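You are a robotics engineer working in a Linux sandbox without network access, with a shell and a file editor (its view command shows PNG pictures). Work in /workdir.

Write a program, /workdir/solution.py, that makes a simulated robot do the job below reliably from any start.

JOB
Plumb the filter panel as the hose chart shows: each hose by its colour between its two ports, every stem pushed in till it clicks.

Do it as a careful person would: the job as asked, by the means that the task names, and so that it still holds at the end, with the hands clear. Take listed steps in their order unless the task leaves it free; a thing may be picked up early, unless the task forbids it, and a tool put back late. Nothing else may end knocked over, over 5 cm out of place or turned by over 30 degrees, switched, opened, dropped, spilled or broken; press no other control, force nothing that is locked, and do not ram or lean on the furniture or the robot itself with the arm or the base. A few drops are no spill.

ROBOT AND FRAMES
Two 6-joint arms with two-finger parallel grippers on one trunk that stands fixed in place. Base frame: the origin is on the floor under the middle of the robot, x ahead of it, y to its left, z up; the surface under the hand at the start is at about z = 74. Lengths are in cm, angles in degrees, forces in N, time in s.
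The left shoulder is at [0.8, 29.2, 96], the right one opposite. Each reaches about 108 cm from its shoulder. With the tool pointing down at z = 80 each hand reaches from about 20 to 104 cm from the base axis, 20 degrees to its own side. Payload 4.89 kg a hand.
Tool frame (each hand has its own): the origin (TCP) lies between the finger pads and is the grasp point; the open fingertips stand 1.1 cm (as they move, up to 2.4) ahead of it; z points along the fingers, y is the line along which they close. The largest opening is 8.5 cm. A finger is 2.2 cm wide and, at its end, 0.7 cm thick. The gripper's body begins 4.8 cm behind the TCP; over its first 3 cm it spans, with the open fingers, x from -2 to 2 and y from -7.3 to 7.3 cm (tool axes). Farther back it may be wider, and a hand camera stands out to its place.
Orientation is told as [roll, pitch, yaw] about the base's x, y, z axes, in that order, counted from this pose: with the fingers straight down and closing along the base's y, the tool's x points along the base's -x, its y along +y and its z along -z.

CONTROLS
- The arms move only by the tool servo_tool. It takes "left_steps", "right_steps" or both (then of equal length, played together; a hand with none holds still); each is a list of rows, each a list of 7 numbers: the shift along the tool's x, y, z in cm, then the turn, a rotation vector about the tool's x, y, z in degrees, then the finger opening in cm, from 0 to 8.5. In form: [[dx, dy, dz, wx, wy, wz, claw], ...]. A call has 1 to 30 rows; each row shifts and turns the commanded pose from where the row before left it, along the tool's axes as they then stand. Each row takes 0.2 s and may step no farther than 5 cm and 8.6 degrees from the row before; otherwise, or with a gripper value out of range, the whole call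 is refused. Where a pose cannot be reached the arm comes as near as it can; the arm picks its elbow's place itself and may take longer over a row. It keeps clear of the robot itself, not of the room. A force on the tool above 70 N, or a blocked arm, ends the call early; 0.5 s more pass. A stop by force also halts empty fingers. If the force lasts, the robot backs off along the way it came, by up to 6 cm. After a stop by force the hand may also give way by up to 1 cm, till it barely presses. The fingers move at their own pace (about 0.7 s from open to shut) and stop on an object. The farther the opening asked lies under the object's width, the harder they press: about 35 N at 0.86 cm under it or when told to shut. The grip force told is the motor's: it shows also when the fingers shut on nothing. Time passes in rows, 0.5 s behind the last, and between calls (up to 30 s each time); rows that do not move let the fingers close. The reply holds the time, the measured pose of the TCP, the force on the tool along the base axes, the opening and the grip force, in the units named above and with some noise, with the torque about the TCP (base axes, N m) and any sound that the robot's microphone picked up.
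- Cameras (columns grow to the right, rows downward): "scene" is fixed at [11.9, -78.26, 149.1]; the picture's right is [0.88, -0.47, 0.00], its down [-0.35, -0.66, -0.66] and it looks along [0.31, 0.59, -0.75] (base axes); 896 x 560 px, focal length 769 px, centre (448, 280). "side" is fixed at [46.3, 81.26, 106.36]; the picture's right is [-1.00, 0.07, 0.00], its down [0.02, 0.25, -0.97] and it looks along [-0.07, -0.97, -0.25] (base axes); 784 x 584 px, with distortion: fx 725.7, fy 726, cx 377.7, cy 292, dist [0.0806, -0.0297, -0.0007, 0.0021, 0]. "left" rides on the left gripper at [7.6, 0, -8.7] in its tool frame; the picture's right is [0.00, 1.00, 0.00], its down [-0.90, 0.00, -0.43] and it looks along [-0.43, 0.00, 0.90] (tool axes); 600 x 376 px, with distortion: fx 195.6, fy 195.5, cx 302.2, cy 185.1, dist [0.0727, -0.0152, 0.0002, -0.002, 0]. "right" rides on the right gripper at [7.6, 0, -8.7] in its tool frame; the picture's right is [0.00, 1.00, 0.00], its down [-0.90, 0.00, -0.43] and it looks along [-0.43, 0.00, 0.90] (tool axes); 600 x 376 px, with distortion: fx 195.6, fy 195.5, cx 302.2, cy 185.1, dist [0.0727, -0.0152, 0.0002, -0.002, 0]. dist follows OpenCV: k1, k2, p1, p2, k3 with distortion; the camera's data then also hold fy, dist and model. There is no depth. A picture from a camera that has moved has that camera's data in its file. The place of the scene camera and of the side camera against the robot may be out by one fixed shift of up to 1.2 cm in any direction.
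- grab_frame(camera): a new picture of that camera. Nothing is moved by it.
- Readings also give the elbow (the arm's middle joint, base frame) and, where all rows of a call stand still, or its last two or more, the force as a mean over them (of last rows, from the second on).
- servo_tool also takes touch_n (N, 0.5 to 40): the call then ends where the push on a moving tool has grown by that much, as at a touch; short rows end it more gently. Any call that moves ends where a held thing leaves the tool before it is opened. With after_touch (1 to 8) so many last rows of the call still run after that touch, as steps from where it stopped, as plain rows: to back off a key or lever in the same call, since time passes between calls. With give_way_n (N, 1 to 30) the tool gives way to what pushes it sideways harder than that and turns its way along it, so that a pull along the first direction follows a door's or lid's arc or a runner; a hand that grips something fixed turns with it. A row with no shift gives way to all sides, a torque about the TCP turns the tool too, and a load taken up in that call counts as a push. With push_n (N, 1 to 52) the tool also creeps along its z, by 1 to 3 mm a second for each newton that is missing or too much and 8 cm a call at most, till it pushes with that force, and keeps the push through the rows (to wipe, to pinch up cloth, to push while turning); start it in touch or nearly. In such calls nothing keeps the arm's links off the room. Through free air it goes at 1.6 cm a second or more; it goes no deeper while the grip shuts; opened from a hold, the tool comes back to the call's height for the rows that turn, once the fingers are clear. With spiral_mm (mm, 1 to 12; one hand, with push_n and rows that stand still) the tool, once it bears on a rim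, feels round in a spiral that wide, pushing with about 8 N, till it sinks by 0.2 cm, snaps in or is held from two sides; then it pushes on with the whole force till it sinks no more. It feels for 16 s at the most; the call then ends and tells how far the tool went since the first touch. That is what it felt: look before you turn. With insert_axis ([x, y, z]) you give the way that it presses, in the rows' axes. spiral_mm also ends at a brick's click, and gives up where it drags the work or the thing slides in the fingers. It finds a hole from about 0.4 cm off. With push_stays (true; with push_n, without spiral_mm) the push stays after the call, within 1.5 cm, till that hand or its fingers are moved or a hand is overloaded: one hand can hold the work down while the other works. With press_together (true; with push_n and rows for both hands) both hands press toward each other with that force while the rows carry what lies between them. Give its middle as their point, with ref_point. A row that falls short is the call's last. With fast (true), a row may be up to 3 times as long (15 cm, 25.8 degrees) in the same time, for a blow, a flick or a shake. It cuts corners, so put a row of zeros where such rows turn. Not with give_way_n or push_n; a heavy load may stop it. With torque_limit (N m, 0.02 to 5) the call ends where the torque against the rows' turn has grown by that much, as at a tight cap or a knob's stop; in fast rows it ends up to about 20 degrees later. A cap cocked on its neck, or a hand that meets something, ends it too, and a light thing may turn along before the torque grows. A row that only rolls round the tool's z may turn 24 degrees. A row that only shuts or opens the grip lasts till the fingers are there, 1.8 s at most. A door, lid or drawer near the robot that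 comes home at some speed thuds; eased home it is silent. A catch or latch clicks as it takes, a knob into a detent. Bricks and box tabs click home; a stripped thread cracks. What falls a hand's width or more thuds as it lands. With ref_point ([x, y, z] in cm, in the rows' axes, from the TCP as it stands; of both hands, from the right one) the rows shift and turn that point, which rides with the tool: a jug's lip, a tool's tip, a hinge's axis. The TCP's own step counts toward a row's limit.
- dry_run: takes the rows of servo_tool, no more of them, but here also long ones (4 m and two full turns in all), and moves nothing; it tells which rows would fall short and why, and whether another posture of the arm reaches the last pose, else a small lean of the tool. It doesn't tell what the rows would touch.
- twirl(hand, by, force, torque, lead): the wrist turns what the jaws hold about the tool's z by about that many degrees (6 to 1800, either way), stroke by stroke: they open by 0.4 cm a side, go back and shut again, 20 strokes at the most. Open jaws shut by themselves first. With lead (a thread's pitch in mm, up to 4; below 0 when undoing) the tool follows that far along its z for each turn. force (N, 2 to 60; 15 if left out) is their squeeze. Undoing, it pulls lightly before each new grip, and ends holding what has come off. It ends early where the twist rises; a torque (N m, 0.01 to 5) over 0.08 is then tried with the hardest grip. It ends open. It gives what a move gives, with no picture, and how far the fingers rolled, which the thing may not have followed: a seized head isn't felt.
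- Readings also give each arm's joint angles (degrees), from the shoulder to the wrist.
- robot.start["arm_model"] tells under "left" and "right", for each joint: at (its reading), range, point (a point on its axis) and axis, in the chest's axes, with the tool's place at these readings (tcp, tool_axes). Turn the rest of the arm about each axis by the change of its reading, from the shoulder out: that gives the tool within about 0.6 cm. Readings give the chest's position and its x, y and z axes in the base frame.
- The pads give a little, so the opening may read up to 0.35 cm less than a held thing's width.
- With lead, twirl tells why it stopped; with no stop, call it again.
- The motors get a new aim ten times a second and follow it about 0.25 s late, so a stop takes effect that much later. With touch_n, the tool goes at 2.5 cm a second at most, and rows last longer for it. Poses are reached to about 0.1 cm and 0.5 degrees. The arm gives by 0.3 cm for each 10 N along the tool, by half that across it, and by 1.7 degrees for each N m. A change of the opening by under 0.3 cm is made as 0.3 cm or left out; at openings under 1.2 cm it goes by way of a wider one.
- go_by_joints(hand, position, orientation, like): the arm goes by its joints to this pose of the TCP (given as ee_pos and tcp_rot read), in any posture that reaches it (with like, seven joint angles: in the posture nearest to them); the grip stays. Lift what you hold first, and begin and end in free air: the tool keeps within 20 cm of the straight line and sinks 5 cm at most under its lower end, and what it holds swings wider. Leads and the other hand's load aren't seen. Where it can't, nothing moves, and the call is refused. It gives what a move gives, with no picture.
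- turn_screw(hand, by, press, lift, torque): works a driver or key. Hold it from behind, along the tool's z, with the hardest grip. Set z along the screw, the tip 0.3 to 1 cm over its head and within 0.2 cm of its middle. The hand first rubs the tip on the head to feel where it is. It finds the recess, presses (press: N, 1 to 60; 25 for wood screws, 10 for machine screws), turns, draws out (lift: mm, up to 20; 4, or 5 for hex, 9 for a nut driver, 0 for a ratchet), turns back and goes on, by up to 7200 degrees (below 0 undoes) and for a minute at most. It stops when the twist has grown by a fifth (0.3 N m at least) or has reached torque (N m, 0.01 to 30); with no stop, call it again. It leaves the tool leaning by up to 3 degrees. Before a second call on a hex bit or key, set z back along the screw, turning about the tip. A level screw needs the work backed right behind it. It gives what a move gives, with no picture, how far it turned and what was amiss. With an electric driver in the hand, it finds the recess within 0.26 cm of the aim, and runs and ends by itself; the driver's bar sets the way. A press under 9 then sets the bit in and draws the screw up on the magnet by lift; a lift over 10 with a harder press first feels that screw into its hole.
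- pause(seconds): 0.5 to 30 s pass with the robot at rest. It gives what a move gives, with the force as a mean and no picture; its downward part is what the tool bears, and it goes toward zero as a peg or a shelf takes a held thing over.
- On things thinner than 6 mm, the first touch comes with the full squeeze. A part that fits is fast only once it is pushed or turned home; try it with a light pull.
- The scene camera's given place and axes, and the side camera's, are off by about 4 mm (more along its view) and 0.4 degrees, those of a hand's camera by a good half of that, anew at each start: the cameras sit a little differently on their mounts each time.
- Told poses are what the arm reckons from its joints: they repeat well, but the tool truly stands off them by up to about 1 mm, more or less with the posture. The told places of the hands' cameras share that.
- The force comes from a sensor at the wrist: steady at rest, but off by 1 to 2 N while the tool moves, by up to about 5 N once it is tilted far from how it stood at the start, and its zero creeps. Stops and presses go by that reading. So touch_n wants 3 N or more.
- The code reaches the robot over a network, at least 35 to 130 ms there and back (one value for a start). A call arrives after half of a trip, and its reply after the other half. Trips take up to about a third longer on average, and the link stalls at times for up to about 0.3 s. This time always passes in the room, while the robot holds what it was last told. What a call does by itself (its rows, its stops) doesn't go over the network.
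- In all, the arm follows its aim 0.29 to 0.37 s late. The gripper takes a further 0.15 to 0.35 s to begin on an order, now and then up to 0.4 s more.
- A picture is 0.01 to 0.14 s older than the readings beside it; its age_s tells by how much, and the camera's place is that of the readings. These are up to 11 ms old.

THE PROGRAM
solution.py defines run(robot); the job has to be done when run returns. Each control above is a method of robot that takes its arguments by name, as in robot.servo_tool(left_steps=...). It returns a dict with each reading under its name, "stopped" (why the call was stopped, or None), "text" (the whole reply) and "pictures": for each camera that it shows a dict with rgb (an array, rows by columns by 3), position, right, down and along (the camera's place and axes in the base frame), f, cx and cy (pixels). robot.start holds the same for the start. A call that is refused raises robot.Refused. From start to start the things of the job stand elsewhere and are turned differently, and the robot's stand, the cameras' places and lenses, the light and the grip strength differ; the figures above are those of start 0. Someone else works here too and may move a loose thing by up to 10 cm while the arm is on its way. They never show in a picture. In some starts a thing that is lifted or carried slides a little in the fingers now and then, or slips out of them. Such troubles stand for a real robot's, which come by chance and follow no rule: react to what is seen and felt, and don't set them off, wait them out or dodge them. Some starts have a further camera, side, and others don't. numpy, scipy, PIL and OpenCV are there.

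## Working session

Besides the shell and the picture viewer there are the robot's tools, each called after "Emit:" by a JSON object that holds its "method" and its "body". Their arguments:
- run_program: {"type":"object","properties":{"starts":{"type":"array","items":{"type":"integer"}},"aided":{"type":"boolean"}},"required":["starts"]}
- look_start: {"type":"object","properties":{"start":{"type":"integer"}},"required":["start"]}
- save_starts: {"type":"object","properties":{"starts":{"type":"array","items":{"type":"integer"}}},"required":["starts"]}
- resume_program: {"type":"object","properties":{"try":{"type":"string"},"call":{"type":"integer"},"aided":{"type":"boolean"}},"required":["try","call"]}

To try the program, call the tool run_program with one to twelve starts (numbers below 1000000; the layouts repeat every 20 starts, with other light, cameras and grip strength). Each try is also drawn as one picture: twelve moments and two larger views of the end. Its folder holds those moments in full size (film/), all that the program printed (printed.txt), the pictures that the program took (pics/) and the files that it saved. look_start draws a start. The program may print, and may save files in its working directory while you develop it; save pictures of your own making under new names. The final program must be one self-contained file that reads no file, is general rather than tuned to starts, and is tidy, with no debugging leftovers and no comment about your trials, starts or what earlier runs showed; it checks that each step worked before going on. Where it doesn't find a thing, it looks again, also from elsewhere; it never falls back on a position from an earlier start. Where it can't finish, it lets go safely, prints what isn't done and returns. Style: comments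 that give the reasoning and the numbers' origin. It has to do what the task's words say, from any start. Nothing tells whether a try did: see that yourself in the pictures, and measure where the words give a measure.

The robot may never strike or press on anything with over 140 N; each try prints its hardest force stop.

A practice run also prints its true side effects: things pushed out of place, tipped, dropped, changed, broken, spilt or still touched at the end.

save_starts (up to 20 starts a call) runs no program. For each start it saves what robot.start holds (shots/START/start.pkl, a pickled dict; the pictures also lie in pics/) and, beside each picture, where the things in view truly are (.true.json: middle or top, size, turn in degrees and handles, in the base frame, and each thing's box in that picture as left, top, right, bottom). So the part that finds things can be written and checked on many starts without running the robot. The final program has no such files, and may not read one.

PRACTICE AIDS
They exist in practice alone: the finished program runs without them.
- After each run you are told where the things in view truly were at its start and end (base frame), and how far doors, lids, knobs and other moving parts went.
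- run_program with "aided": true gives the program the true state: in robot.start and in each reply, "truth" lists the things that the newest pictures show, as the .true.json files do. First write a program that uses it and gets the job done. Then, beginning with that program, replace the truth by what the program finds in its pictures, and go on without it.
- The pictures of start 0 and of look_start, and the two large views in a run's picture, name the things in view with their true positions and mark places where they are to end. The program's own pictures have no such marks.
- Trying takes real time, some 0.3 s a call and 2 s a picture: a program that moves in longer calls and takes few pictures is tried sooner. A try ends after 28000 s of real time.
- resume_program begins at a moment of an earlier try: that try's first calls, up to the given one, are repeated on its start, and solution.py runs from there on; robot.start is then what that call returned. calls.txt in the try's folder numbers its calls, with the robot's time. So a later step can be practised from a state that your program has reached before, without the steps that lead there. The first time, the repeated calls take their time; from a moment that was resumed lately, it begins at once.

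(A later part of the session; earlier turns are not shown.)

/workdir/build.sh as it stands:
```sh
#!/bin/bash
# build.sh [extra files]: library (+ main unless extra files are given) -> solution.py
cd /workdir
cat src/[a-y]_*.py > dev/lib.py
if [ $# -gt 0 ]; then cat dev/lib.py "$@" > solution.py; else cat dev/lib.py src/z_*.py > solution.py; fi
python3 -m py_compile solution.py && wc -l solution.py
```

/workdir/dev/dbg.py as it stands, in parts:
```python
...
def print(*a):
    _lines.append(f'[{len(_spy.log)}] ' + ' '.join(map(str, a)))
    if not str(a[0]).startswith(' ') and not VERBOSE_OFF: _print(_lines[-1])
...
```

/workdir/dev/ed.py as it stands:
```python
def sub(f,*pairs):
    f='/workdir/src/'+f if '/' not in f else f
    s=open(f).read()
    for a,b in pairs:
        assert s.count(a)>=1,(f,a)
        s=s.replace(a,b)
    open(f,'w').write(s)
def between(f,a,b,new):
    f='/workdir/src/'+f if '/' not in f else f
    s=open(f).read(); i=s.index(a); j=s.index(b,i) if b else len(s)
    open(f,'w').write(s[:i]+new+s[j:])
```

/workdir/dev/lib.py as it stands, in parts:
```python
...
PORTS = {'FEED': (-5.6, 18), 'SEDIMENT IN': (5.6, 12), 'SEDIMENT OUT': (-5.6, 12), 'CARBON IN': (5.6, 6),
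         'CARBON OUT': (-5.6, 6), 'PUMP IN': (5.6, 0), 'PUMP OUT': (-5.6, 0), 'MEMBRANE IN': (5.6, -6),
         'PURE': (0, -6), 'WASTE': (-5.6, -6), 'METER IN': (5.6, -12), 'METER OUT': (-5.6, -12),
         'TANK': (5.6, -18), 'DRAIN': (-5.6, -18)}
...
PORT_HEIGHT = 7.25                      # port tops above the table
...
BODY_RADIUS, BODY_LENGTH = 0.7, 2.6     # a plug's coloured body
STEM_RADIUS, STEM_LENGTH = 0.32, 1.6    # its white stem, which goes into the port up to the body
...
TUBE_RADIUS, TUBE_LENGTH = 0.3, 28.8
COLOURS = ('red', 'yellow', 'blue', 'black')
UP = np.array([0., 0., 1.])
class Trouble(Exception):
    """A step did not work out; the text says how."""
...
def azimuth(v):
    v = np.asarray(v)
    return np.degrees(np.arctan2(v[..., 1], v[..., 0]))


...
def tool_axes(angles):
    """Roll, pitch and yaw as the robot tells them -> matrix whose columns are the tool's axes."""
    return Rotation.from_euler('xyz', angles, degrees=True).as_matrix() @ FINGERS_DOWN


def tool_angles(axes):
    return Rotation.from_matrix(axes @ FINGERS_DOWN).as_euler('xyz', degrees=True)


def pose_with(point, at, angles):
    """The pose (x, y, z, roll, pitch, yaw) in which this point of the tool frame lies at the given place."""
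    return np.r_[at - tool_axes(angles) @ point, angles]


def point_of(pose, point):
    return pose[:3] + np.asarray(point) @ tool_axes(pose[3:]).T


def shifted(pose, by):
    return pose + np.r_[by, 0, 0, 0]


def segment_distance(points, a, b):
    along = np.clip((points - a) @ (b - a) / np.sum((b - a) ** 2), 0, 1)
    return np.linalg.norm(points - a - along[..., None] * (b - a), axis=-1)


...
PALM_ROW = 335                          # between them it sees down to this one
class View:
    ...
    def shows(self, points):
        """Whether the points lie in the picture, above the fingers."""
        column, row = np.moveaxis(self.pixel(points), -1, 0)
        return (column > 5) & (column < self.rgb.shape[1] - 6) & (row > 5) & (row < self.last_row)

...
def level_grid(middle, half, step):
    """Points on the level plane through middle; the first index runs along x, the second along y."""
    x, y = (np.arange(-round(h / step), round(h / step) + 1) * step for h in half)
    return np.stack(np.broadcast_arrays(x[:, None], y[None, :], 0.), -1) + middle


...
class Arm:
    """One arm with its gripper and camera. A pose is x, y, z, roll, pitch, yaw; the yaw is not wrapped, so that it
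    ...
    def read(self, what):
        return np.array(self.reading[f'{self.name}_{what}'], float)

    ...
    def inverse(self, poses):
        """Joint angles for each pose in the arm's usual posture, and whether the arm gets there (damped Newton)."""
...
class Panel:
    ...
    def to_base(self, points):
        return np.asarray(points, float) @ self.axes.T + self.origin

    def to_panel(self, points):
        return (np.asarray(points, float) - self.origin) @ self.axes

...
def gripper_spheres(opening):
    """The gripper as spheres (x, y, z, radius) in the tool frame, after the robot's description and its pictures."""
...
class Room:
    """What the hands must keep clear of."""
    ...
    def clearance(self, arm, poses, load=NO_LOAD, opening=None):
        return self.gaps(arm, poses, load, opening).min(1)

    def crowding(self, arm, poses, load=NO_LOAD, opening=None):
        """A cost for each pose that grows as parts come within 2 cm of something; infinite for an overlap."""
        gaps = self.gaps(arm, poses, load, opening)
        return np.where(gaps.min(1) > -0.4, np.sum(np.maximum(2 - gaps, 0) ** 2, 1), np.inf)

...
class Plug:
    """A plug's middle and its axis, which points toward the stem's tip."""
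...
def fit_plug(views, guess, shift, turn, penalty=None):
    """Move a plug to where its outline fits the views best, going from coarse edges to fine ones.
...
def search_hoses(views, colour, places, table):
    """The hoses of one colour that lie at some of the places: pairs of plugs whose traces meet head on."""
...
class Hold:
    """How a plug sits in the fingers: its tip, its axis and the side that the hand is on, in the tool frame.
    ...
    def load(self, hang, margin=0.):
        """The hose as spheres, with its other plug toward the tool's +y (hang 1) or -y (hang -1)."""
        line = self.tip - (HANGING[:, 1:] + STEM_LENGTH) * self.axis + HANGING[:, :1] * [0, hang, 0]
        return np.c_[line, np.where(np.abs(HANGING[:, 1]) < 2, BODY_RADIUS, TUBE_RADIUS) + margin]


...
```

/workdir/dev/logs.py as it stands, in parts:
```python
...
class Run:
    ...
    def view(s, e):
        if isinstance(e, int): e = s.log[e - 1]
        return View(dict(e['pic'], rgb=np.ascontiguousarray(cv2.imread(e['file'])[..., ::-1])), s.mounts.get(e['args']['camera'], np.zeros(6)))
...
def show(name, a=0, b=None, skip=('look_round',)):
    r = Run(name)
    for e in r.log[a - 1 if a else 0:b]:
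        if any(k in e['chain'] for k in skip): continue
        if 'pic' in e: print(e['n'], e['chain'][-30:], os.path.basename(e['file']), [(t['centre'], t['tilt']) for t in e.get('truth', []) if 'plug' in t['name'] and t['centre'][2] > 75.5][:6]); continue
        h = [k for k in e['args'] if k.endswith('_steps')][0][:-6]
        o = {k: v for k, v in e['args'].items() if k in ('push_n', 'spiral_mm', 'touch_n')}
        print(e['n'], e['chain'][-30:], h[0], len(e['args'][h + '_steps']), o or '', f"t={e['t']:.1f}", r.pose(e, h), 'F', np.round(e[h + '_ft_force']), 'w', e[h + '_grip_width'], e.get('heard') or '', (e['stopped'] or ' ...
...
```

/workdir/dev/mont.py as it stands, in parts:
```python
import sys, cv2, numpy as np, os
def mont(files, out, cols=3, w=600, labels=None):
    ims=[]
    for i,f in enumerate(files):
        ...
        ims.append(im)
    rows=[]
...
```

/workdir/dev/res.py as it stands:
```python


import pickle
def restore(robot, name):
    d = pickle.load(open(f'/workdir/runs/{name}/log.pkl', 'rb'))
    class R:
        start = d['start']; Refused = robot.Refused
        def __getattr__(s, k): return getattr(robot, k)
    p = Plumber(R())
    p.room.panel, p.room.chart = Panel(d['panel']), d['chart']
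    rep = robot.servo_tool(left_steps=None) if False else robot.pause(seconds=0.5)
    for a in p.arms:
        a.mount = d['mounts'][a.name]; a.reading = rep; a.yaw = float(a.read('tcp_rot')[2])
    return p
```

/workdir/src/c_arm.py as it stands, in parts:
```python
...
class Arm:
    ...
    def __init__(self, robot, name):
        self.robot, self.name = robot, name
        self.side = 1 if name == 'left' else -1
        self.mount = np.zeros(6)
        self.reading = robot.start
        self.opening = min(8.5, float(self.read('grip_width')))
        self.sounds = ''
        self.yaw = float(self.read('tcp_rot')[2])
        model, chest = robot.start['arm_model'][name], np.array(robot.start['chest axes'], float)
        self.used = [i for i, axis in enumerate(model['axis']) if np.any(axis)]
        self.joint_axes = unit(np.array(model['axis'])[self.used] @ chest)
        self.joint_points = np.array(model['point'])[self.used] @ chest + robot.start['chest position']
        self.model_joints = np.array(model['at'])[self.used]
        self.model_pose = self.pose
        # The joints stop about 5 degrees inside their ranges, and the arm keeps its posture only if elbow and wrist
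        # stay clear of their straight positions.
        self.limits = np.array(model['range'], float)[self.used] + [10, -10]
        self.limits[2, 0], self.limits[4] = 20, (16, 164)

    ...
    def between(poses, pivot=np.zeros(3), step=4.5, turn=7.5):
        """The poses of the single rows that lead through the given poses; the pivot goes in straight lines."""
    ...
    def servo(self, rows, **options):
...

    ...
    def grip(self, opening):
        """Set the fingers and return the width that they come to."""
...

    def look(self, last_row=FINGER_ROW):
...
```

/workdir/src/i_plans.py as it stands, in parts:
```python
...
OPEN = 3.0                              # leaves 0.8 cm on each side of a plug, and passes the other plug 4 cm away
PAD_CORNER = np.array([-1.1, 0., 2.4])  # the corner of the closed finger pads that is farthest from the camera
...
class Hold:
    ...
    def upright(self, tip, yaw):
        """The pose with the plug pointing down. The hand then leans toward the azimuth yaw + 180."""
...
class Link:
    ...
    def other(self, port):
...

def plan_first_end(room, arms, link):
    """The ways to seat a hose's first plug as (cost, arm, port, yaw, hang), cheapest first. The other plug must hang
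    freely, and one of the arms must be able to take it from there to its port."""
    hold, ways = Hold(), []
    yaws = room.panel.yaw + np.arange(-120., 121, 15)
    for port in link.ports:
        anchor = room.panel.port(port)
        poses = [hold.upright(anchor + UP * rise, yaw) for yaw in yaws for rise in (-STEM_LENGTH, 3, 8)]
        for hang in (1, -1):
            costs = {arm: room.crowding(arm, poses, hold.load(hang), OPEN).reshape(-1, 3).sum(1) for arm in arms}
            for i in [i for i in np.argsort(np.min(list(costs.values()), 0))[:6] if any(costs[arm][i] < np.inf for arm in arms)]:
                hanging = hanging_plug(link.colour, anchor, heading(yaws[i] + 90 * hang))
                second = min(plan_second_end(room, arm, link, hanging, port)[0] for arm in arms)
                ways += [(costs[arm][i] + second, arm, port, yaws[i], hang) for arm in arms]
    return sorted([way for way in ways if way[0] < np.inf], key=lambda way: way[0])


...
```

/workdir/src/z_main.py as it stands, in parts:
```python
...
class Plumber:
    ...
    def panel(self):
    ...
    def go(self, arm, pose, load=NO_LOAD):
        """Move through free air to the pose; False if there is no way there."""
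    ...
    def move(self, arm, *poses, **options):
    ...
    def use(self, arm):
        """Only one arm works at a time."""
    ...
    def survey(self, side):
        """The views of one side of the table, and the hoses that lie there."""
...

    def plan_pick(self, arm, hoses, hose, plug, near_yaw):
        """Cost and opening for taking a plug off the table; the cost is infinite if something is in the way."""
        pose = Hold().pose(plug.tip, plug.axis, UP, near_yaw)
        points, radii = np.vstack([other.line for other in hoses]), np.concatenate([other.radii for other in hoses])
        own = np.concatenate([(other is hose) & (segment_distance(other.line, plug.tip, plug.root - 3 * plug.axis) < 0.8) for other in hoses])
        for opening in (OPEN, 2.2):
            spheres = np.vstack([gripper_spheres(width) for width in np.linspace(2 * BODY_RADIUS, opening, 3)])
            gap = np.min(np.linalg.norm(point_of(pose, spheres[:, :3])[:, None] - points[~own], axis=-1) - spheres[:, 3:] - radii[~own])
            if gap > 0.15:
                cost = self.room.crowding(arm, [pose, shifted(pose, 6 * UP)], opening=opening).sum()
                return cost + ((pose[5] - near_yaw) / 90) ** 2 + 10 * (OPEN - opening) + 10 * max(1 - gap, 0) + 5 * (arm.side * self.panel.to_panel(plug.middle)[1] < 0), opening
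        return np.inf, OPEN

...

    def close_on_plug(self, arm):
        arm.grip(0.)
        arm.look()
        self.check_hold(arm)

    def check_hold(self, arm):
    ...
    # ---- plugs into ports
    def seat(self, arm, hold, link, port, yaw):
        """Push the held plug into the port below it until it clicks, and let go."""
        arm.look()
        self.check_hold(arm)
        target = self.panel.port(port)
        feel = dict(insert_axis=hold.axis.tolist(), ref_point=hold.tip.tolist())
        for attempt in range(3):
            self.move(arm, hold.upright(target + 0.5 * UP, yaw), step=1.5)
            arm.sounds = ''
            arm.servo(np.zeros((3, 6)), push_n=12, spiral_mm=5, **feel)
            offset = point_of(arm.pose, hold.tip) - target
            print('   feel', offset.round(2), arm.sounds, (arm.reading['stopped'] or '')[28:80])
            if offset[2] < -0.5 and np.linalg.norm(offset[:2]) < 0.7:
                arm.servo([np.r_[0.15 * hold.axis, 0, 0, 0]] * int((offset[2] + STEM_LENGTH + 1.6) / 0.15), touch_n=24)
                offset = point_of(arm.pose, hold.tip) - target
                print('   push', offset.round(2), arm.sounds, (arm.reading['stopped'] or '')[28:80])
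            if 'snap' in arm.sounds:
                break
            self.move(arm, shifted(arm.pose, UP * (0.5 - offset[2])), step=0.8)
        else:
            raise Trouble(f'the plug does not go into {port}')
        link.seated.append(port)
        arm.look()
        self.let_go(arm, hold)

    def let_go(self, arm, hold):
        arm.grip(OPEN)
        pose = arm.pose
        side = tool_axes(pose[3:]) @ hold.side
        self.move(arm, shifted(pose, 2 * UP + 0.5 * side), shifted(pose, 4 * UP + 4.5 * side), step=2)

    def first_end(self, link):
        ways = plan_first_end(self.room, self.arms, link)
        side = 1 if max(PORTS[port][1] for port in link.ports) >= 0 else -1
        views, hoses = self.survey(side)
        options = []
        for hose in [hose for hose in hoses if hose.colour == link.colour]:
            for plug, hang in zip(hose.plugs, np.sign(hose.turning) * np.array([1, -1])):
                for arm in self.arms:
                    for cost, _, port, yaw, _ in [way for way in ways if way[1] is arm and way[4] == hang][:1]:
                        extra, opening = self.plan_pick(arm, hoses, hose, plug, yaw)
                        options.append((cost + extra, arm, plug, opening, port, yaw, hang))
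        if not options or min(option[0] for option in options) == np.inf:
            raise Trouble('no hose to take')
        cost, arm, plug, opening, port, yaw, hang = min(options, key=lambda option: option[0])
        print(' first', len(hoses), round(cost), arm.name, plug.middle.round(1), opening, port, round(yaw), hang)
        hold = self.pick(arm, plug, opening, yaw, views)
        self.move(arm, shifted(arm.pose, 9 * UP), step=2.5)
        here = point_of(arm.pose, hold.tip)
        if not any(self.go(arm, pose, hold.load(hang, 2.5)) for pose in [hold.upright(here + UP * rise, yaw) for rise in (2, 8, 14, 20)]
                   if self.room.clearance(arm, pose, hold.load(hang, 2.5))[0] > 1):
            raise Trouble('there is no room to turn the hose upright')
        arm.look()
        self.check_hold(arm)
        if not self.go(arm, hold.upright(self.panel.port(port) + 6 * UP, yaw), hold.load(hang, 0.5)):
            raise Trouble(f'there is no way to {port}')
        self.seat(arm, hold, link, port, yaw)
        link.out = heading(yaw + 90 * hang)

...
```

```bash
cd /workdir/dev && cat > t16.py <<'E'
from logs import *
import sys
r=Run(sys.argv[1])
class R: start=r.start
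arms=[Arm(R,'left'),Arm(R,'right')]
room=Room(); room.panel=r.P; room.chart=r.chart
print(r.P.place)
views=[r.view(e) for e in r.pics if 'survey' in e['chain']]
print(len(views))
places = np.vstack([level_grid([0, 30, z - PORT_HEIGHT], (36, 24), 0.3).reshape(-1, 3) for z in (0.7, 1.5)])
t=time.time()
hoses=[h for c in COLOURS for h in search_hoses(views,c,r.P.to_base(places),r.P.table)]
print(time.time()-t)
for h in hoses:
    print(h.colour, round(h.score,2), [(p.middle.round(2).tolist(), round(float(azimuth(p.axis))), round(p.axis[2],2)) for p in h.plugs])
    for p in h.plugs:
        for slant in (33,45,57):
          pose=Hold(slant).pose(p.tip,p.axis,UP,60)
          for a in arms:
            j,ok=a.inverse(pose); print('   ',slant,a.name,pose.round(0),ok,j.round(0),room.clearance(a,pose,opening=3).round(1))
    break
print(arms[0].limits.T)
E
python3 t16.py 023_start0; python3 - <<'E'
import json,glob,numpy as np
for s in range(20):
    f=glob.glob(f'/workdir/shots/{s}/pics/*scene*.true.json') or glob.glob(f'/workdir/shots/{s}/*scene*.true.json')
    seen={}
    for g in glob.glob(f'/workdir/shots/{s}/**/*.true.json',recursive=True):
        d=json.load(open(g)); d=d['things'] if isinstance(d,dict) and 'things' in d else d
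        for t in d:
            if 'plug' in t['name']: seen[tuple(t['centre'])]=t
    print(s,len(seen),[(t['name'][:3],t['centre'][2],t.get('tilt')) for t in seen.values() if t['centre'][2]>74.75])
E
```

```text
[44.6  -9.8  81.28  2.65]
6
4.8761210441589355
red 0.93 [([30.73, 21.5, 74.75], -93, np.float64(0.02)), ([34.72, 21.29, 74.77], -93, np.float64(0.01))]
    33 left [31. 24. 76.  0. 58. 87.] [False] [[-36.  22. 159. 135.  49.  33.]] [-99.]
    33 right [31. 24. 76.  0. 58. 87.] [False] [[ 65.  97. -17.  25. 109. -12.]] [-99.]
    45 left [31. 23. 77.  0. 46. 87.] [False] [[-28.  14. 162. 147.  52.  49.]] [-99.]
    45 right [31. 23. 77.  0. 46. 87.] [ True] [[ 64.  71.  33.  60. 106. -16.]] [0.4]
    57 left [31. 23. 77. -0. 34. 87.] [False] [[-18.   9. 162. 157.  59.  65.]] [-99.]
    57 right [31. 23. 77. -0. 34. 87.] [ True] [[ 62.  60.  54.  82. 103. -20.]] [0.4]
    33 left [35. 24. 76.  0. 58. 87.] [ True] [[-30.  23. 153. 136.  45.  39.]] [0.4]
    33 right [35. 24. 76.  0. 58. 87.] [False] [[ 62.  99. -21.  24. 111. -15.]] [-99.]
    45 left [35. 23. 77.  0. 46. 87.] [False] [[-24.  17. 156. 149.  50.  55.]] [-99.]
    45 right [35. 23. 77.  0. 46. 87.] [ True] [[ 61.  73.  28.  59. 108. -19.]] [0.4]
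    57 left [35. 22. 77.  0. 34. 87.] [False] [[-15.  13. 156. 158.  58.  69.]] [-99.]
    57 right [35. 22. 77.  0. 34. 87.] [ True] [[ 60.  61.  51.  81. 105. -23.]] [0.5]
[[-160.  -85.   20.  -56.   16. -165.]
 [ 160.  102.  154.  263.  164.  165.]]
0 10 []
1 10 [('yel', 75.3, 87), ('yel', 75.0, 85)]
2 10 []
3 10 []
4 10 [('yel', 76.2, 98), ('yel', 74.8, 94), ('yel', 74.8, 94)]
5 10 []
6 10 []
7 10 []
8 10 [('yel', 74.8, 94), ('yel', 74.8, 94)]
9 10 []
10 10 [('red', 74.8, 94)]
11 10 []
12 10 []
13 10 []
14 10 []
15 10 []
16 10 []
17 10 []
18 10 [('blu', 75.2, 91)]
19 10 []
```

```bash
cd /workdir/dev && python3 - <<'E'
from ed import *
sub('c_arm.py',("[self.used] + [10, -10]","[self.used] + [7, -7]"))
sub('i_plans.py',("def plan_first_end(room, arms, link):","def plan_first_end(room, arms, link, hold):"),("    hold, ways = Hold(), []\n","    ways = []\n"))
between('z_main.py','    def plan_pick(','    def close_on_plug(','''    def plan_pick(self, arm, hoses, hose, plug, hold, near_yaw):
        """Cost and opening for taking a plug off the table; the cost is infinite if something is in the way."""
        pose = hold.pose(plug.tip, plug.axis, UP, near_yaw)
        points, radii = np.vstack([other.line for other in hoses]), np.concatenate([other.radii for other in hoses])
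        own = np.concatenate([(other is hose) & (segment_distance(other.line, plug.tip, plug.root - 3 * plug.axis) < 0.8) for other in hoses])
        for opening in (OPEN, 2.2):
            spheres = np.vstack([gripper_spheres(width) for width in np.linspace(2 * BODY_RADIUS, opening, 3)])
            gap = np.min(np.linalg.norm(point_of(pose, spheres[:, :3])[:, None] - points[~own], axis=-1) - spheres[:, 3:] - radii[~own])
            if gap > 0.15:
                cost = self.room.crowding(arm, [shifted(pose, rise * UP) for rise in (0, 5, 9)], opening=opening).sum()
                return cost + ((pose[5] - near_yaw) / 90) ** 2 + 10 * (OPEN - opening) + 10 * max(1 - gap, 0) + 5 * (arm.side * self.panel.to_panel(plug.middle)[1] < 0), opening
        return np.inf, OPEN

    def pick(self, arm, plug, hold, opening, near_yaw, views):
        """Take a lying plug, after a last look from just above it."""
        self.use(arm)
        arm.grip(opening)
        if not self.go(arm, shifted(hold.pose(plug.tip, plug.axis, UP, near_yaw), 5 * UP)):
            raise Trouble('there is no way to the hose')
        view = arm.look(PALM_ROW)
        views = [view] + [other for other in views if other.shows(plug.middle)]
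        plug = fit_plug(views, plug, 0.15, 4)
        if fit_plug([view], plug, 0.03, 1).score < 0.4:
            raise Trouble('the hose is no longer where it was')
        resting = self.panel.table + BODY_RADIUS
        if plug.middle[2] < resting + 0.35 and abs(plug.axis[2]) < 0.1:       # it lies flat, within what pictures tell
            plug = fit_plug(views, Plug(plug.colour, [*plug.middle[:2], resting], plug.axis * [1, 1, 0]), np.array([0.1, 0.1, 0]), np.array([0, 0, 2]))
        pose = hold.pose(plug.tip, plug.axis, UP, near_yaw)
        print('   pick', plug.middle.round(2), plug.axis.round(2))
        self.move(arm, shifted(pose, 2 * UP), pose, step=1.2)
        self.close_on_plug(arm)

''')
between('z_main.py','    def seat(','    def let_go(','''    def press(self, arm, hold, travel):
        """Push along the plug until it meets 30 N; True if it clicked. The click comes at about 20 N.

        The arm gives twice as much along the tool as across it, so the rows lean that way to keep the push straight."""
        way = (travel + 0.2 + 30 * np.array([0.015, 0.015, 0.03])) * hold.axis
        arm.servo([np.r_[way / 12, 0, 0, 0]] * 12, touch_n=30)
        return 'snap' in arm.sounds

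    def seat(self, arm, hold, link, port, yaw):
        """Push the held plug into the port below it until it clicks, and let go."""
        arm.look()
        self.check_hold(arm)
        target = self.panel.port(port)
        for attempt in range(3):
            self.move(arm, hold.upright(target + 0.5 * UP, yaw), step=1.5)
            arm.sounds = ''
            arm.servo(np.zeros((3, 6)), push_n=12, spiral_mm=5, insert_axis=hold.axis.tolist(), ref_point=hold.tip.tolist())
            offset = point_of(arm.pose, hold.tip) - target
            print('   feel', offset.round(2), arm.sounds, arm.reading['text'][:300])
            if offset[2] < -0.5 and np.linalg.norm(offset[:2]) < 0.8:
                break
            self.move(arm, shifted(arm.pose, UP * (0.5 - offset[2])), step=0.8)
        else:
            raise Trouble(f'the plug does not go into {port}')
        clicked = self.press(arm, hold, STEM_LENGTH + offset[2])
        print('   push', (point_of(arm.pose, hold.tip) - target).round(2), arm.sounds, (arm.reading['stopped'] or '')[28:80])
        arm.look()
        if not clicked:
            # The plug slid in the fingers or is held askew. The port holds it by now, so let go and press on its top.
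            arm.grip(OPEN)
            self.move(arm, pose_with(PAD_CORNER, target + UP * (BODY_LENGTH + 1.2), arm.pose[3:]), step=1)
            arm.grip(2 * TUBE_RADIUS + 0.15)
            clicked = self.press(arm, hold, 1.2)
            print('   shoulder', (point_of(arm.pose, PAD_CORNER) - target).round(2), arm.sounds, (arm.reading['stopped'] or '')[28:80])
            arm.look()
            if not clicked:
                raise Trouble(f'the plug does not click in {port}')
        link.seated.append(port)
        self.let_go(arm, hold)

''')
between('z_main.py','    def first_end(','        self.move(arm, shifted(arm.pose, 9 * UP)','''    def first_end(self, link):
        side = 1 if max(PORTS[port][1] for port in link.ports) >= 0 else -1
        views, hoses = self.survey(side)
        options = []
        for hold in (Hold(), Hold(45), Hold(57)):
            ways = plan_first_end(self.room, self.arms, link, hold)
            for hose in [hose for hose in hoses if hose.colour == link.colour]:
                for plug, hang in zip(hose.plugs, np.sign(hose.turning) * np.array([1, -1])):
                    for arm in self.arms:
                        for cost, _, port, yaw, _ in [way for way in ways if way[1] is arm and way[4] == hang][:3]:
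                            extra, opening = self.plan_pick(arm, hoses, hose, plug, hold, yaw)
                            if extra < np.inf:
                                options.append((cost + extra, arm, plug, opening, port, yaw, hang))
            if options:
                break
        else:
            raise Trouble('no hose to take')
        cost, arm, plug, opening, port, yaw, hang = min(options, key=lambda option: option[0])
        print(' first', len(hoses), round(cost), arm.name, plug.middle.round(1), opening, port, round(yaw), hang, hold.axis.round(2))
        self.pick(arm, plug, hold, opening, yaw, views)
''')
E
cd /workdir && ./build.sh src/z_main.py dev/dbg.py; nproc
```

```text
1203 solution.py
2
```

Emit:
{"method": "run_program", "body": {"starts": [0,13,2,6], "aided": true}}

```text
start 0: the program ran to its end; ended at 293 s after 160 calls; force stops 0; side effects: none; picture: runs/026_start0/film.png
truly, at the start (base frame, cm): red hose middle [33.3, 30.3, 74.4]; red hose plug middle [30.8, 21.5, 74.7], turned 4.0 degrees; red hose plug middle [34.8, 21.3, 74.7], turned 173.0 degrees; yellow hose middle [40.6, 25.2, 74.4]; yellow hose plug middle [38.5, 16.3, 74.7], turned 5.0 degrees; yellow hose plug middle [42.5, 16.3, 74.7], turned 174.0 degrees; yellow hose middle [51.3, 30.3, 74.4]; yellow hose plug middle [47.6, 22.0, 74.7], turned -5.0 degrees; yellow hose plug middle [51.5, 21.2, 74.7], turned 163.0 degrees; yellow hose middle [65.6, 23.7, 74.4]; yellow hose plug middle [65.1, 14.5, 74.7], turned 15.0 degrees; yellow hose plug middle [69.0, 15.2, 74.7], turned -176.0 degrees; blue hose middle [32.4, -48.6, 74.4]; blue hose plug middle [32.4, -39.4, 74.7], turned 7.0 degrees; blue hose plug middle [36.3, -40.3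, 74.7], turned 139.0 degrees; blue hose middle [47.0, -49.9, 74.4]
truly, at the end (base frame, cm): red hose middle [44.4, 5.7, 90.0]; red hose plug middle [49.7, 2.5, 81.7], turned 27.0 degrees; red hose plug middle [38.3, 7.9, 81.7], turned -56.0 degrees; yellow hose middle [35.9, -4.7, 89.5]; yellow hose plug middle [35.9, -4.9, 79.9], turned -71.0 degrees; yellow hose plug middle [38.8, -4.0, 81.7], turned -71.0 degrees; yellow hose middle [51.3, 30.3, 74.4]; yellow hose plug middle [47.6, 22.0, 74.7], turned -5.0 degrees; yellow hose plug middle [51.5, 21.2, 74.7], turned 163.0 degrees; yellow hose middle [44.6, -0.3, 90.0]; yellow hose plug middle [50.0, -3.5, 81.7], turned 25.0 degrees; yellow hose plug middle [38.6, 1.9, 81.7], turned -55.0 degrees; blue hose middle [32.4, -48.6, 74.4]; blue hose plug middle [32.4, -39.4, 74.7], turned 7.0 degrees; blue hose plug middle [36.3, -40.3, 74.7], turned 139.0 degrees; blue hose middle [47.0, -49.9, 74.4]
CRASH 160 Trouble('the left arm did not get through: it fell short')
real 284

start 13: the program ran to its end; ended at 196 s after 110 calls; force stops 0; side effects: none; picture: runs/026_start13/film.png
truly, at the start (base frame, cm): red hose middle [62.4, 38.2, 74.4]; red hose plug middle [59.1, 29.7, 74.7], turned -2.0 degrees; red hose plug middle [63.1, 29.1, 74.7], turned 167.0 degrees; yellow hose middle [73.3, 38.9, 74.4]; yellow hose plug middle [68.9, 30.9, 74.7], turned -10.0 degrees; yellow hose plug middle [72.8, 29.8, 74.7], turned 159.0 degrees; yellow hose middle [79.7, 36.6, 74.4]; yellow hose plug middle [77.8, 27.8, 74.7], turned 177.0 degrees; yellow hose plug middle [81.8, 27.6, 74.7], turned 174.0 degrees; yellow hose middle [86.7, 40.1, 74.4]; yellow hose plug middle [86.6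, 30.9, 74.7], turned 17.0 degrees; yellow hose plug middle [90.5, 31.9, 74.7], turned -172.0 degrees; blue hose middle [59.9, -36.9, 74.4]; blue hose plug middle [57.0, -28.3, 74.7], turned 26.0 degrees; blue hose plug middle [60.9, -27.9, 74.7], turned 157.0 degrees; blue hose middle [75.6, -37.6, 74.4]
truly, at the end (base frame, cm): red hose middle [82.1, 14.7, 89.9]; red hose plug middle [86.2, 10.2, 81.7], turned 5.0 degrees; red hose plug middle [76.6, 18.5, 81.7], turned -88.0 degrees; yellow hose middle [72.2, 12.4, 89.5]; yellow hose plug middle [72.3, 12.4, 79.9], turned -78.0 degrees; yellow hose plug middle [75.3, 12.6, 81.7], turned -78.0 degrees; yellow hose middle [79.7, 36.6, 74.4]; yellow hose plug middle [77.8, 27.8, 74.7], turned 177.0 degrees; yellow hose plug middle [81.8, 27.6, 74.7], turned 174.0 degrees; yellow hose middle [86.7, 40.1, 74.4]; yellow hose plug middle [86.6, 30.9, 74.7], turned 17.0 degrees; yellow hose plug middle [90.5, 31.9, 74.7], turned -172.0 degrees; blue hose middle [59.9, -36.9, 74.4]; blue hose plug middle [57.0, -28.3, 74.7], turned 26.0 degrees; blue hose plug middle [60.9, -27.9, 74.7], turned 157.0 degrees; blue hose middle [75.6, -37.6, 74.4]
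CRASH 110 Trouble('the left arm did not get through: it fell short')
real 186

start 2: the program ran to its end; ended at 70 s after 35 calls; force stops 0; side effects: none; picture: runs/026_start2/film.png
truly, at the start (base frame, cm): red hose middle [37.4, 26.3, 74.4]; red hose plug middle [38.7, 17.3, 74.7], turned 28.0 degrees; red hose plug middle [42.5, 18.7, 74.7], turned -164.0 degrees; yellow hose middle [48.1, 25.8, 74.4]; yellow hose plug middle [46.3, 16.8, 74.7], turned 7.0 degrees; yellow hose plug middle [50.3, 16.9, 74.7], turned 176.0 degrees; yellow hose middle [55.5, 28.9, 74.4]; yellow hose plug middle [55.8, 19.8, 74.7], turned 20.0 degrees; yellow hose plug middle [59.7, 20.8, 74.7], turned -171.0 degrees; yellow hose middle [72.4, 25.9, 74.4]; yellow hose plug middle [67.1, 18.4, 74.7], turned -16.0 degrees; yellow hose plug middle [70.8, 16.9, 74.7], turned 152.0 degrees; blue hose middle [35.9, -39.0, 74.4]; blue hose plug middle [36.2, -29.9, 74.7], turned 5.0 degrees; blue hose plug middle [40.1, -30.9, 74.7], turned 139.0 degrees; blue hose middle [53.4, -48.7, 74.4]
truly, at the end (base frame, cm): red hose middle [37.4, 26.3, 74.4]; red hose plug middle [38.7, 17.3, 74.7], turned 28.0 degrees; red hose plug middle [42.5, 18.7, 74.7], turned -164.0 degrees; yellow hose middle [48.1, 25.8, 74.4]; yellow hose plug middle [46.3, 16.8, 74.7], turned 7.0 degrees; yellow hose plug middle [50.3, 16.9, 74.7], turned 176.0 degrees; yellow hose middle [55.5, 28.9, 74.4]; yellow hose plug middle [55.8, 19.8, 74.7], turned 20.0 degrees; yellow hose plug middle [59.7, 20.8, 74.7], turned -171.0 degrees; yellow hose middle [72.4, 25.9, 74.4]; yellow hose plug middle [67.1, 18.4, 74.7], turned -16.0 degrees; yellow hose plug middle [70.8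, 16.9, 74.7], turned 152.0 degrees; blue hose middle [35.9, -39.0, 74.4]; blue hose plug middle [36.2, -29.9, 74.7], turned 5.0 degrees; blue hose plug middle [40.1, -30.9, 74.7], turned 139.0 degrees; blue hose middle [53.4, -48.7, 74.4]
CRASH 35 Trouble('the right arm did not get through: it fell short')
real 51

start 6: the program ran to its end; ended at 39 s after 21 calls; force stops 0; side effects: none; picture: runs/026_start6/film.png
truly, at the start (base frame, cm): red hose middle [31.1, 35.1, 74.4]; red hose plug middle [27.1, 26.9, 74.7], turned -7.0 degrees; red hose plug middle [31.0, 25.9, 74.7], turned 162.0 degrees; yellow hose middle [40.4, 35.0, 74.4]; yellow hose plug middle [38.0, 26.2, 74.7], turned 3.0 degrees; yellow hose plug middle [42.0, 26.0, 74.7], turned 172.0 degrees; yellow hose middle [50.2, 33.2, 74.4]; yellow hose plug middle [47.5, 24.5, 74.7], turned 1.0 degrees; yellow hose plug middle [51.4, 24.1, 74.7], turned 169.0 degrees; yellow hose middle [68.2, 29.6, 74.4]; yellow hose plug middle [66.8, 20.6, 74.7], turned 10.0 degrees; yellow hose plug middle [70.8, 20.9, 74.7], turned 178.0 degrees; blue hose middle [37.0, -42.5, 74.4]; blue hose plug middle [31.5, -35.2, 74.7], turned 44.0 degrees; blue hose plug middle [35.1, -33.6, 74.7], turned 178.0 degrees; blue hose middle [44.1, -40.9, 74.4]
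truly, at the end (base frame, cm): red hose middle [31.1, 35.1, 74.4]; red hose plug middle [27.1, 26.9, 74.7], turned -7.0 degrees; red hose plug middle [31.0, 25.9, 74.7], turned 162.0 degrees; yellow hose middle [40.4, 35.0, 74.4]; yellow hose plug middle [38.0, 26.2, 74.7], turned 3.0 degrees; yellow hose plug middle [42.0, 26.0, 74.7], turned 172.0 degrees; yellow hose middle [50.2, 33.2, 74.4]; yellow hose plug middle [47.5, 24.5, 74.7], turned 1.0 degrees; yellow hose plug middle [51.4, 24.1, 74.7], turned 169.0 degrees; yellow hose middle [68.2, 29.6, 74.4]; yellow hose plug middle [66.8, 20.6, 74.7], turned 10.0 degrees; yellow hose plug middle [70.8, 20.9, 74.7], turned 178.0 degrees; blue hose middle [37.0, -42.5, 74.4]; blue hose plug middle [31.5, -35.2, 74.7], turned 44.0 degrees; blue hose plug middle [35.1, -33.6, 74.7], turned 178.0 degrees; blue hose middle [44.1, -40.9, 74.4]
CRASH 21 Trouble('the left arm did not get through: it fell short')
real 25
```

```bash
cd /workdir/dev && grep -v '^ *File\|^ *[~^]\|^    ' ../runs/026_start0/lines.txt | cut -c1-330 | head -60; cat > t17.py <<'E'
from logs import *
import sys
for name in sys.argv[1:]:
    r=Run(name)
    class R: start=r.start
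    e=r.log[-1]; h=[k for k in e['args'] if k.endswith('_steps')][0][:-6]
    a=Arm(R,h)
    prev=[x for x in r.log[:-1] if 'pic' not in x][-1]
    p=r.pose(prev,h); pos=p[:3].copy(); A=tool_axes(p[3:])
    for row in e['args'][h+'_steps']:
        pos+=A@row[:3]; A=A@Rotation.from_rotvec(row[3:6],degrees=True).as_matrix()
    goal=np.r_[pos,tool_angles(A)]
    print(name,e['chain'],h,len(e['args'][h+'_steps']),e['stopped'],e['t']-prev['t'])
    print(' from',p,prev[h+'_joint angles']); print(' goal',goal,a.inverse(goal)[0]); print(' got ',r.pose(e,h),e[h+'_joint angles'], e[h+'_ft_force'])
    o='left' if h=='right' else 'right'; print(' other',r.pose(e,o))
E
python3 t17.py 026_start0 026_start13 026_start2 026_start6
```

```text
[22]  ## red hose FEED - SEDIMENT IN 41
[34]  first 4 16 left [34.7 21.2 74.8] 3.0 FEED 123 1.0 [0.54 0.   0.84]
[37]    pick [34.7  21.25 74.75] [-0.05 -1.    0.  ]
[47]    feel [ 0.15 -0.   -1.35]   t: 81.2
left_ee_pos: [39.11, 6.49, 84.27]
left_tcp_rot: [-0.5, -32.8, 122.9]
left_ft_force: [0.2, -0.7, 1.6]
left_mean force: [0.41, -0.88, 6.22]
left_ft_torque: [0.03, -0.03, -0.06]
left_grip_width: 1.43
left_gripper_force: 34.6
left_joint angles: [36.8, 28.4, 0.0, 98.7, 96.1, 101.3, 162.7]
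left_el
[48]    push [ 0.18  0.02 -1.85]   snap 
[55]    cands [(0.7, 0.78, [-0.2, 0.1, -0.5]), (0.69, 0.78, [-0.2, 0.1, -0.5]), (0.46, 0.7, [-0.9, 1.5, -2.1]), (0.25, 0.56, [3.0, -0.3, -3.0])]
[55]  hanging left 2 0.7 [35.43  6.43 79.48]
[55]  second 3 [ -6. -40.  37.] 120.0
[57]    cands [(0.67, 0.7, [-0.3, 0.2, -0.4]), (0.67, 0.69, [-0.3, 0.2, -0.4]), (0.24, 0.5, [-1.0, 1.7, -2.1]), (0.11, 0.37, [2.8, -0.4, -2.8])]
[57]  final [35.4   6.57 79.57] [ 0.14  0.08 -0.99]
[64]    feel [ 0.17 -0.08 -1.41]   t: 117.6
left_ee_pos: [50.64, 0.98, 84.2]
left_tcp_rot: [0.7, -33.0, 119.8]
left_ft_force: [0.0, -1.3, 1.4]
left_mean force: [-1.24, -1.0, 6.85]
left_ft_torque: [0.07, -0.09, -0.09]
left_grip_width: 1.43
left_gripper_force: 34.8
left_joint angles: [35.0, 42.4, 0.0, 74.7, 86.3, 102.8, 158.5]
left_elb
[65]    push [ 0.16 -0.08 -1.96]   snap 
[68]  ## yellow hose SEDIMENT OUT - CARBON IN 125
[80]  first 3 19 left [68.8 15.1 75. ] 3.0 SEDIMENT OUT 123 1.0 [0.54 0.   0.84]
[83]    pick [68.89 15.1  74.75] [ 0.17 -0.99  0.  ]
[93]    feel [ 0.11  0.05 -1.3 ]   t: 166.7
left_ee_pos: [39.38, 0.57, 84.32]
left_tcp_rot: [-0.4, -32.6, 123.2]
left_ft_force: [1.3, -1.5, 1.9]
left_mean force: [0.81, -0.61, 6.69]
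left_ft_torque: [0.12, -0.02, -0.09]
left_grip_width: 1.43
left_gripper_force: 34.7
left_joint angles: [40.7, 33.6, 0.0, 89.6, 91.7, 98.9, 166.3]
left_el
[94]    push [ 0.12  0.07 -1.78]   snap 
[101]    cands [(0.58, 0.7, [-0.4, 0.2, -0.4]), (0.48, 0.67, [-0.1, -0.3, 0.0]), (0.33, 0.51, [2.7, -0.6, 2.9]), (0.25, 0.49, [4.4, 1.4, 0.5])]
[101]  hanging left 2 0.58 [35.57  0.57 79.57]
[101]  second 3 [  6. -38.  19.] 105.0
[103]    cands [(0.61, 0.68, [-0.1, 0.2, -0.3]), (0.61, 0.68, [-0.1, 0.2, -0.3]), (0.19, 0.34, [2.8, -0.8, 3.0]), (0.18, 0.32, [4.8, 1.4, 0.2])]
[103]  final [35.82  0.59 79.63] [ 0.2   0.11 -0.97]
[110]    feel [ 0.12  0.01 -1.36]   t: 200.5
left_ee_pos: [50.39, -5.14, 84.25]
left_tcp_rot: [-0.7, -33.1, 105.2]
left_ft_force: [0.2, -1.5, 2.9]
left_mean force: [0.43, -0.89, 7.03]
left_ft_torque: [0.1, -0.06, -0.06]
left_grip_width: 1.4
left_gripper_force: 34.9
left_joint angles: [41.5, 46.4, 0.0, 67.8, 86.0, 108.1, 151.1]
left_el
[111]    push [ 0.13  0.01 -1.91]   snap 
026_start0 second_end/seat left 3 None 1.3999999999999773
 from [ 50.57 -10.72  84.18  -0.8  -34.6  105.1 ] [44.7, 54.1, 0.0, 53.4, 77.1, 107.4, 154.2]
 goal [ 50.75 -11.7   86.45  -0.8  -34.6  105.1 ] [[ 45.07  54.58  48.94  73.02 107.15 154.66]]
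 got  [ 50.73 -11.44  85.23  -0.9  -33.8  105.1 ] [44.9, 54.2, 0.0, 51.5, 75.9, 107.0, 154.2] [-0.3, -0.9, 0.9]
 other [ 42.06 -57.92 111.94  -0.2   -0.2    0.  ]
026_start13 second_end/seat left 3 None 1.3000000000000114
 from [ 83.94   2.95  84.3   -1.8  -34.6   60.4 ] [26.8, 63.9, 0.0, 42.7, 110.7, 124.4, 85.3]
 goal [ 83.66   2.38  86.41  -1.8  -34.6   60.4 ] [[ 27.2   62.95  41.37 108.21 124.44  85.82]]
 got  [ 83.71   2.61  85.07  -0.7  -33.3   59.7 ] [26.8, 63.8, 0.0, 40.9, 107.9, 123.2, 85.4] [1.3, 1.0, 0.0]
 other [ 42.13 -58.14 111.58   0.3   -0.1   -0.2 ]
026_start2 first_end/pick right 5 None 2.8999999999999915
 from [ 38.02  19.12  81.3    0.2   58.5  110.8 ] [63.7, 66.5, 0.0, 40.7, 59.1, 128.5, -29.3]
 goal [ 37.9   19.27  76.39   0.    57.   110.54] [[ 63.67  68.81  42.95  65.38 127.74 -30.28]]
 got  [ 37.89  19.32  77.68  -0.3   57.2  110.4 ] [63.8, 68.1, 0.0, 42.6, 64.0, 127.9, -29.9] [0.2, 0.0, 0.8]
 other [ 41.95  57.98 112.04   0.     0.     0.  ]
026_start6 first_end/survey/look_round/go left 3 None 1.5
 from [ 23.92  18.06  90.24   0.     8.   101.6 ] [20.2, -28.8, 0.0, 149.1, 124.5, 83.2, 122.1]
 goal [ 21.9   27.87  90.25   0.     8.   101.63] [[-10.54 -57.84 154.3   96.6   81.96  91.08]]
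 got  [ 22.41  25.55  90.3    0.1    7.9  101.6 ] [-0.8, -49.8, 0.0, 153.7, 105.3, 82.2, 100.9] [0.3, -1.1, 0.5]
 other [ 42.09 -58.01 111.66   0.2   -0.1    0.1 ]
```

```bash
cd /workdir/dev && python3 - <<'E'
from logs import *
for name in ('026_start0','026_start13'):
    r=Run(name); show(name,len(r.log)-9); print(r.log[-2]['stopped']); print([l for l in open(r.dir+'/lines.txt').read().split('\n') if l.startswith('[')][-7:])
    print(r.P.port('PUMP IN'), r.P.port('CARBON IN'))
E
grep first ../runs/026_start2/lines.txt | head -1; cat > x1.py <<'E'
def run(robot):
    d = pickle.load(open('/workdir/runs/026_start2/log.pkl', 'rb'))
    a = d['log'][-1]['args']
    r = robot.dry_run(**a); print({k: v for k, v in r.items() if k not in ('pictures',)})
    r = robot.servo_tool(**a); print(r['text'][-700:])
    r = robot.servo_tool(right_steps=[[0,0,0,0,0,0,3]]*3); print(r['right_ee_pos'])
    r = robot.servo_tool(right_steps=[[0,0,-1.5,0,0,0,3]]*3); print(r['right_ee_pos'])
E
cd /workdir; ./build.sh src/z_main.py dev/res.py dev/x1.py
```

```text
151 second_end/close_on_plug/grip l 1  t=269.2 [ 33.84  -5.12  81.23  -0.2  -49.    14.6 ] F [-1.  0.  3.] w 1.43  
152 second_end/close_on_plug/look 181_left.png [([49.7, 2.5, 81.7], 1), ([38.3, 7.9, 81.7], 1), ([35.8, -4.6, 79.8], 11), ([38.8, -4.0, 81.7], 1), ([50.0, -3.5, 81.7], 1), ([38.6, 1.9, 81.7], 1)]
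153 second_end l 20  t=274.2 [ 50.51 -11.07  88.18  -0.3  -32.9  105.5 ] F [-1. -1.  0.] w 1.43  
154 second_end/seat/look 183_left.png [([49.7, 2.5, 81.7], 1), ([38.3, 7.9, 81.7], 1), ([50.1, -9.5, 86.3], 5), ([38.8, -4.0, 81.7], 0), ([50.0, -3.5, 81.7], 1), ([38.6, 1.9, 81.7], 1)]
155 second_end/seat l 2  t=275.6 [ 50.68 -11.13  86.08   0.1  -33.2  104.8 ] F [-1. -1.  1.] w 1.43  
156 second_end/seat l 3 {'push_n': 12, 'spiral_mm': 5} t=285.8 [ 50.56 -10.7   84.6   -0.8  -33.7  105.  ] F [-1. -2.  2.] w 1.4  : it sank and bears again, or is held from two sides; the commanded pose is now th
157 second_end/seat/press l 12 {'touch_n': 30} t=289.1 [ 50.57 -10.71  84.19  -0.8  -34.2  105.  ] F [-3. -3. 29.] w 1.4  
158 second_end/seat/look 188_left.png [([49.7, 2.5, 81.7], 1), ([38.3, 7.9, 81.7], 1), ([50.2, -9.2, 82.7], 11), ([38.8, -4.0, 81.7], 1), ([50.0, -3.5, 81.7], 1), ([38.6, 1.9, 81.7], 1)]
159 second_end/seat/grip l 1  t=291.5 [ 50.57 -10.72  84.18  -0.8  -34.6  105.1 ] F [-0. -1.  2.] w 3.0  
160 second_end/seat l 3  t=292.9 [ 50.73 -11.44  85.23  -0.9  -33.8  105.1 ] F [-0. -1.  1.] w 3.0  
None
['[147]    cands [(0.64, 0.82, [-0.0, 0.3, -0.5]), (0.65, 0.84, [0.0, 0.3, -0.5]), (0.57, 0.83, [2.5, 6.9, 1.5]), (0.21, 0.59, [6.1, -0.3, -0.4])]', '[147]  hanging left 2 0.65 [35.94 -4.67 79.42]', '[147]  second 3 [ -4. -48.  17.] 105.0', '[149]    cands [(0.6, 0.83, [-0.0, 0.4, -0.3]), (0.6, 0.83, [-0.0, 0.4, -0.3]), (0.32, 0.56, [2.5, 6.9, 1.5]), (0.08, 0.37, [5.5, -0.7, 0.2])]', '[149]  final [35.93 -4.6  79.61] [ 0.28  0.07 -0.96]', '[156]    feel [-0.02  0.49 -0.99]   t: 285.8', '[157]    push [-0.02  0.51 -1.38]    ']
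[50.19 -9.5  81.3 ] [49.89 -3.51 81.3 ]
101 second_end/close_on_plug/grip l 1  t=172.6 [ 70.32  12.28  81.54   6.4  -37.9   -4.5 ] F [ 2.  1. -1.] w 1.4  
102 second_end/close_on_plug/look 125_left.png [([86.2, 10.2, 81.7], 0), ([76.6, 18.5, 81.7], 2), ([72.5, 12.4, 80.0], 10), ([75.2, 12.6, 81.7], 0)]
103 second_end l 20  t=177.4 [ 83.98   2.87  88.04  -0.1  -33.2   59.9 ] F [1. 1. 0.] w 1.4  
104 second_end/seat/look 128_left.png [([86.2, 10.2, 81.7], 0), ([76.6, 18.5, 81.7], 2), ([85.0, 4.7, 86.4], 3), ([75.3, 12.6, 81.7], 0)]
105 second_end/seat l 2  t=178.7 [ 83.98   2.81  86.12   0.1  -32.6   59.7 ] F [0. 1. 1.] w 1.4  
106 second_end/seat l 3 {'push_n': 12, 'spiral_mm': 5} t=188.7 [ 83.79   2.94  84.46  -1.   -33.3   59.8 ] F [1. 1. 2.] w 1.43  : it sank and bears again, or is held from two sides; the commanded pose is now th
107 second_end/seat/press l 12 {'touch_n': 30} t=191.9 [ 83.95   2.96  84.32  -1.7  -34.3   60.3 ] F [-2.  3. 24.] w 1.4  
108 second_end/seat/look 133_left.png [([86.2, 10.2, 81.7], 1), ([76.6, 18.5, 81.7], 2), ([85.0, 4.7, 82.8], 12), ([75.3, 12.6, 81.7], 1)]
109 second_end/seat/grip l 1  t=194.2 [ 83.94   2.95  84.3   -1.8  -34.6   60.4 ] F [1. 1. 1.] w 3.0  
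110 second_end/seat l 3  t=195.5 [ 83.71   2.61  85.07  -0.7  -33.3   59.7 ] F [1. 1. 0.] w 3.0  
None
['[97]    cands [(0.5, 0.67, [-0.4, 0.7, -0.4]), (0.49, 0.67, [-0.4, 0.7, -0.4]), (0.29, 0.56, [-0.4, 2.1, 3.4]), (0.32, 0.55, [2.1, -0.8, 2.5])]', '[97]  hanging left 2 0.5 [72.14 12.5  79.53]', '[97]  second 4 [  8. -37.  -5.] 60.0', '[99]    cands [(0.5, 0.63, [-0.4, 0.6, -0.3]), (0.49, 0.64, [-0.4, 0.6, -0.3]), (0.17, 0.4, [-0.3, 1.8, 3.3]), (0.07, 0.37, [3.3, 2.5, 0.4])]', '[99]  final [72.14 12.42 79.6 ] [ 0.09  0.09 -0.99]', '[106]    feel [-0.13  0.06 -1.1 ]   t: 188.7', '[107]    push [ 0.11  0.12 -1.21]    ']
[83.49 -1.53 81.26] [84.84  4.32 81.26]
[30]  first 4 19 right [38.7 17.2 74.8] 3.0 FEED 94 -1.0 [0.54 0.   0.84]
1181 solution.py
```

Emit:
{"method": "resume_program", "body": {"try": "026_start2", "call": 34}}

```text
start 2: the program ran to its end; ended at 72 s after 4 calls; force stops 0; side effects: none; picture: runs/027_start2/film.png
truly, at the start (base frame, cm): red hose middle [37.4, 26.3, 74.4]; red hose plug middle [38.7, 17.3, 74.7], turned 28.0 degrees; red hose plug middle [42.5, 18.7, 74.7], turned -164.0 degrees; yellow hose middle [48.1, 25.8, 74.4]; yellow hose plug middle [46.3, 16.8, 74.7], turned 7.0 degrees; yellow hose plug middle [50.3, 16.9, 74.7], turned 176.0 degrees; yellow hose middle [55.5, 28.9, 74.4]; yellow hose plug middle [55.8, 19.8, 74.7], turned 20.0 degrees; yellow hose plug middle [59.7, 20.8, 74.7], turned -171.0 degrees; yellow hose middle [72.4, 25.9, 74.4]; yellow hose plug middle [67.1, 18.4, 74.7], turned -16.0 degrees; yellow hose plug middle [70.8, 16.9, 74.7], turned 152.0 degrees; blue hose middle [35.9, -39.0, 74.4]; blue hose plug middle [36.2, -29.9, 74.7], turned 5.0 degrees; blue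 hose plug middle [40.1, -30.9, 74.7], turned 139.0 degrees; blue hose middle [53.4, -48.7, 74.4]
truly, at the end (base frame, cm): red hose middle [37.4, 26.3, 74.4]; red hose plug middle [38.7, 17.3, 74.7], turned 28.0 degrees; red hose plug middle [42.5, 18.7, 74.7], turned -164.0 degrees; yellow hose middle [48.1, 25.8, 74.4]; yellow hose plug middle [46.3, 16.8, 74.7], turned 7.0 degrees; yellow hose plug middle [50.3, 16.9, 74.7], turned 176.0 degrees; yellow hose middle [55.5, 28.9, 74.4]; yellow hose plug middle [55.8, 19.8, 74.7], turned 20.0 degrees; yellow hose plug middle [59.7, 20.8, 74.7], turned -171.0 degrees; yellow hose middle [72.4, 25.9, 74.4]; yellow hose plug middle [67.1, 18.4, 74.7], turned -16.0 degrees; yellow hose plug middle [70.8, 16.9, 74.7], turned 152.0 degrees; blue hose middle [35.9, -39.0, 74.4]; blue hose plug middle [36.2, -29.9, 74.7], turned 5.0 degrees; blue hose plug middle [40.1, -30.9, 74.7], turned 139.0 degrees; blue hose middle [53.4, -48.7, 74.4]
{'stopped': None, 'text': 'right hand would fall short: row 5 (row 5: the arm would meet the other arm; short by 1.0 cm and 0.0 degrees; no clear posture reaches the last pose from here; it does with the tool turned by [8.0, 9.0, -9.0] degrees about the base axes)', 'right hand would fall short': 'row 5 (row 5: the arm would meet the other arm; short by 1.0 cm and 0.0 degrees; no clear posture reaches the last pose from here; it does with the tool turned by [8.0, 9.0, -9.0] degrees about the base axes)'}
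orce: 0.1
left_joint angles: [-43.9, -16.7, 0.0, 107.3, 90.6, 90.0, -43.9]
left_elbow: [-2.31, 33.0, 136.7]
right_ee_pos: [37.8, 19.43, 77.68]
right_tcp_rot: [-0.3, 57.2, 110.4]
right_ft_force: [0.1, -0.3, 1.0]
right_ft_torque: [0.18, 0.08, -0.03]
right_grip_width: 2.99
right_gripper_force: 0.0
right_joint angles: [63.8, 68.2, 0.0, 42.3, 63.9, 127.9, -29.9]
right_elbow: [22.8, -6.29, 111.81]
right hand out of reach, approached as far as the arm can: row 5 (row 5: the arm would meet the other arm; short by 1.0 cm and 0.0 degrees)
right joints allow a turn about the tool's z of: [200.0, -140.0]
chest position: [-0.01, -0.0, 96.02]
chest axes: [[1.0, 0.0, 0.0], [0.0, 1.0, 0.0], [0.0, 0.0, 1.0]]
[37.8, 19.43, 77.68]
[37.67, 19.74, 77.87]
```

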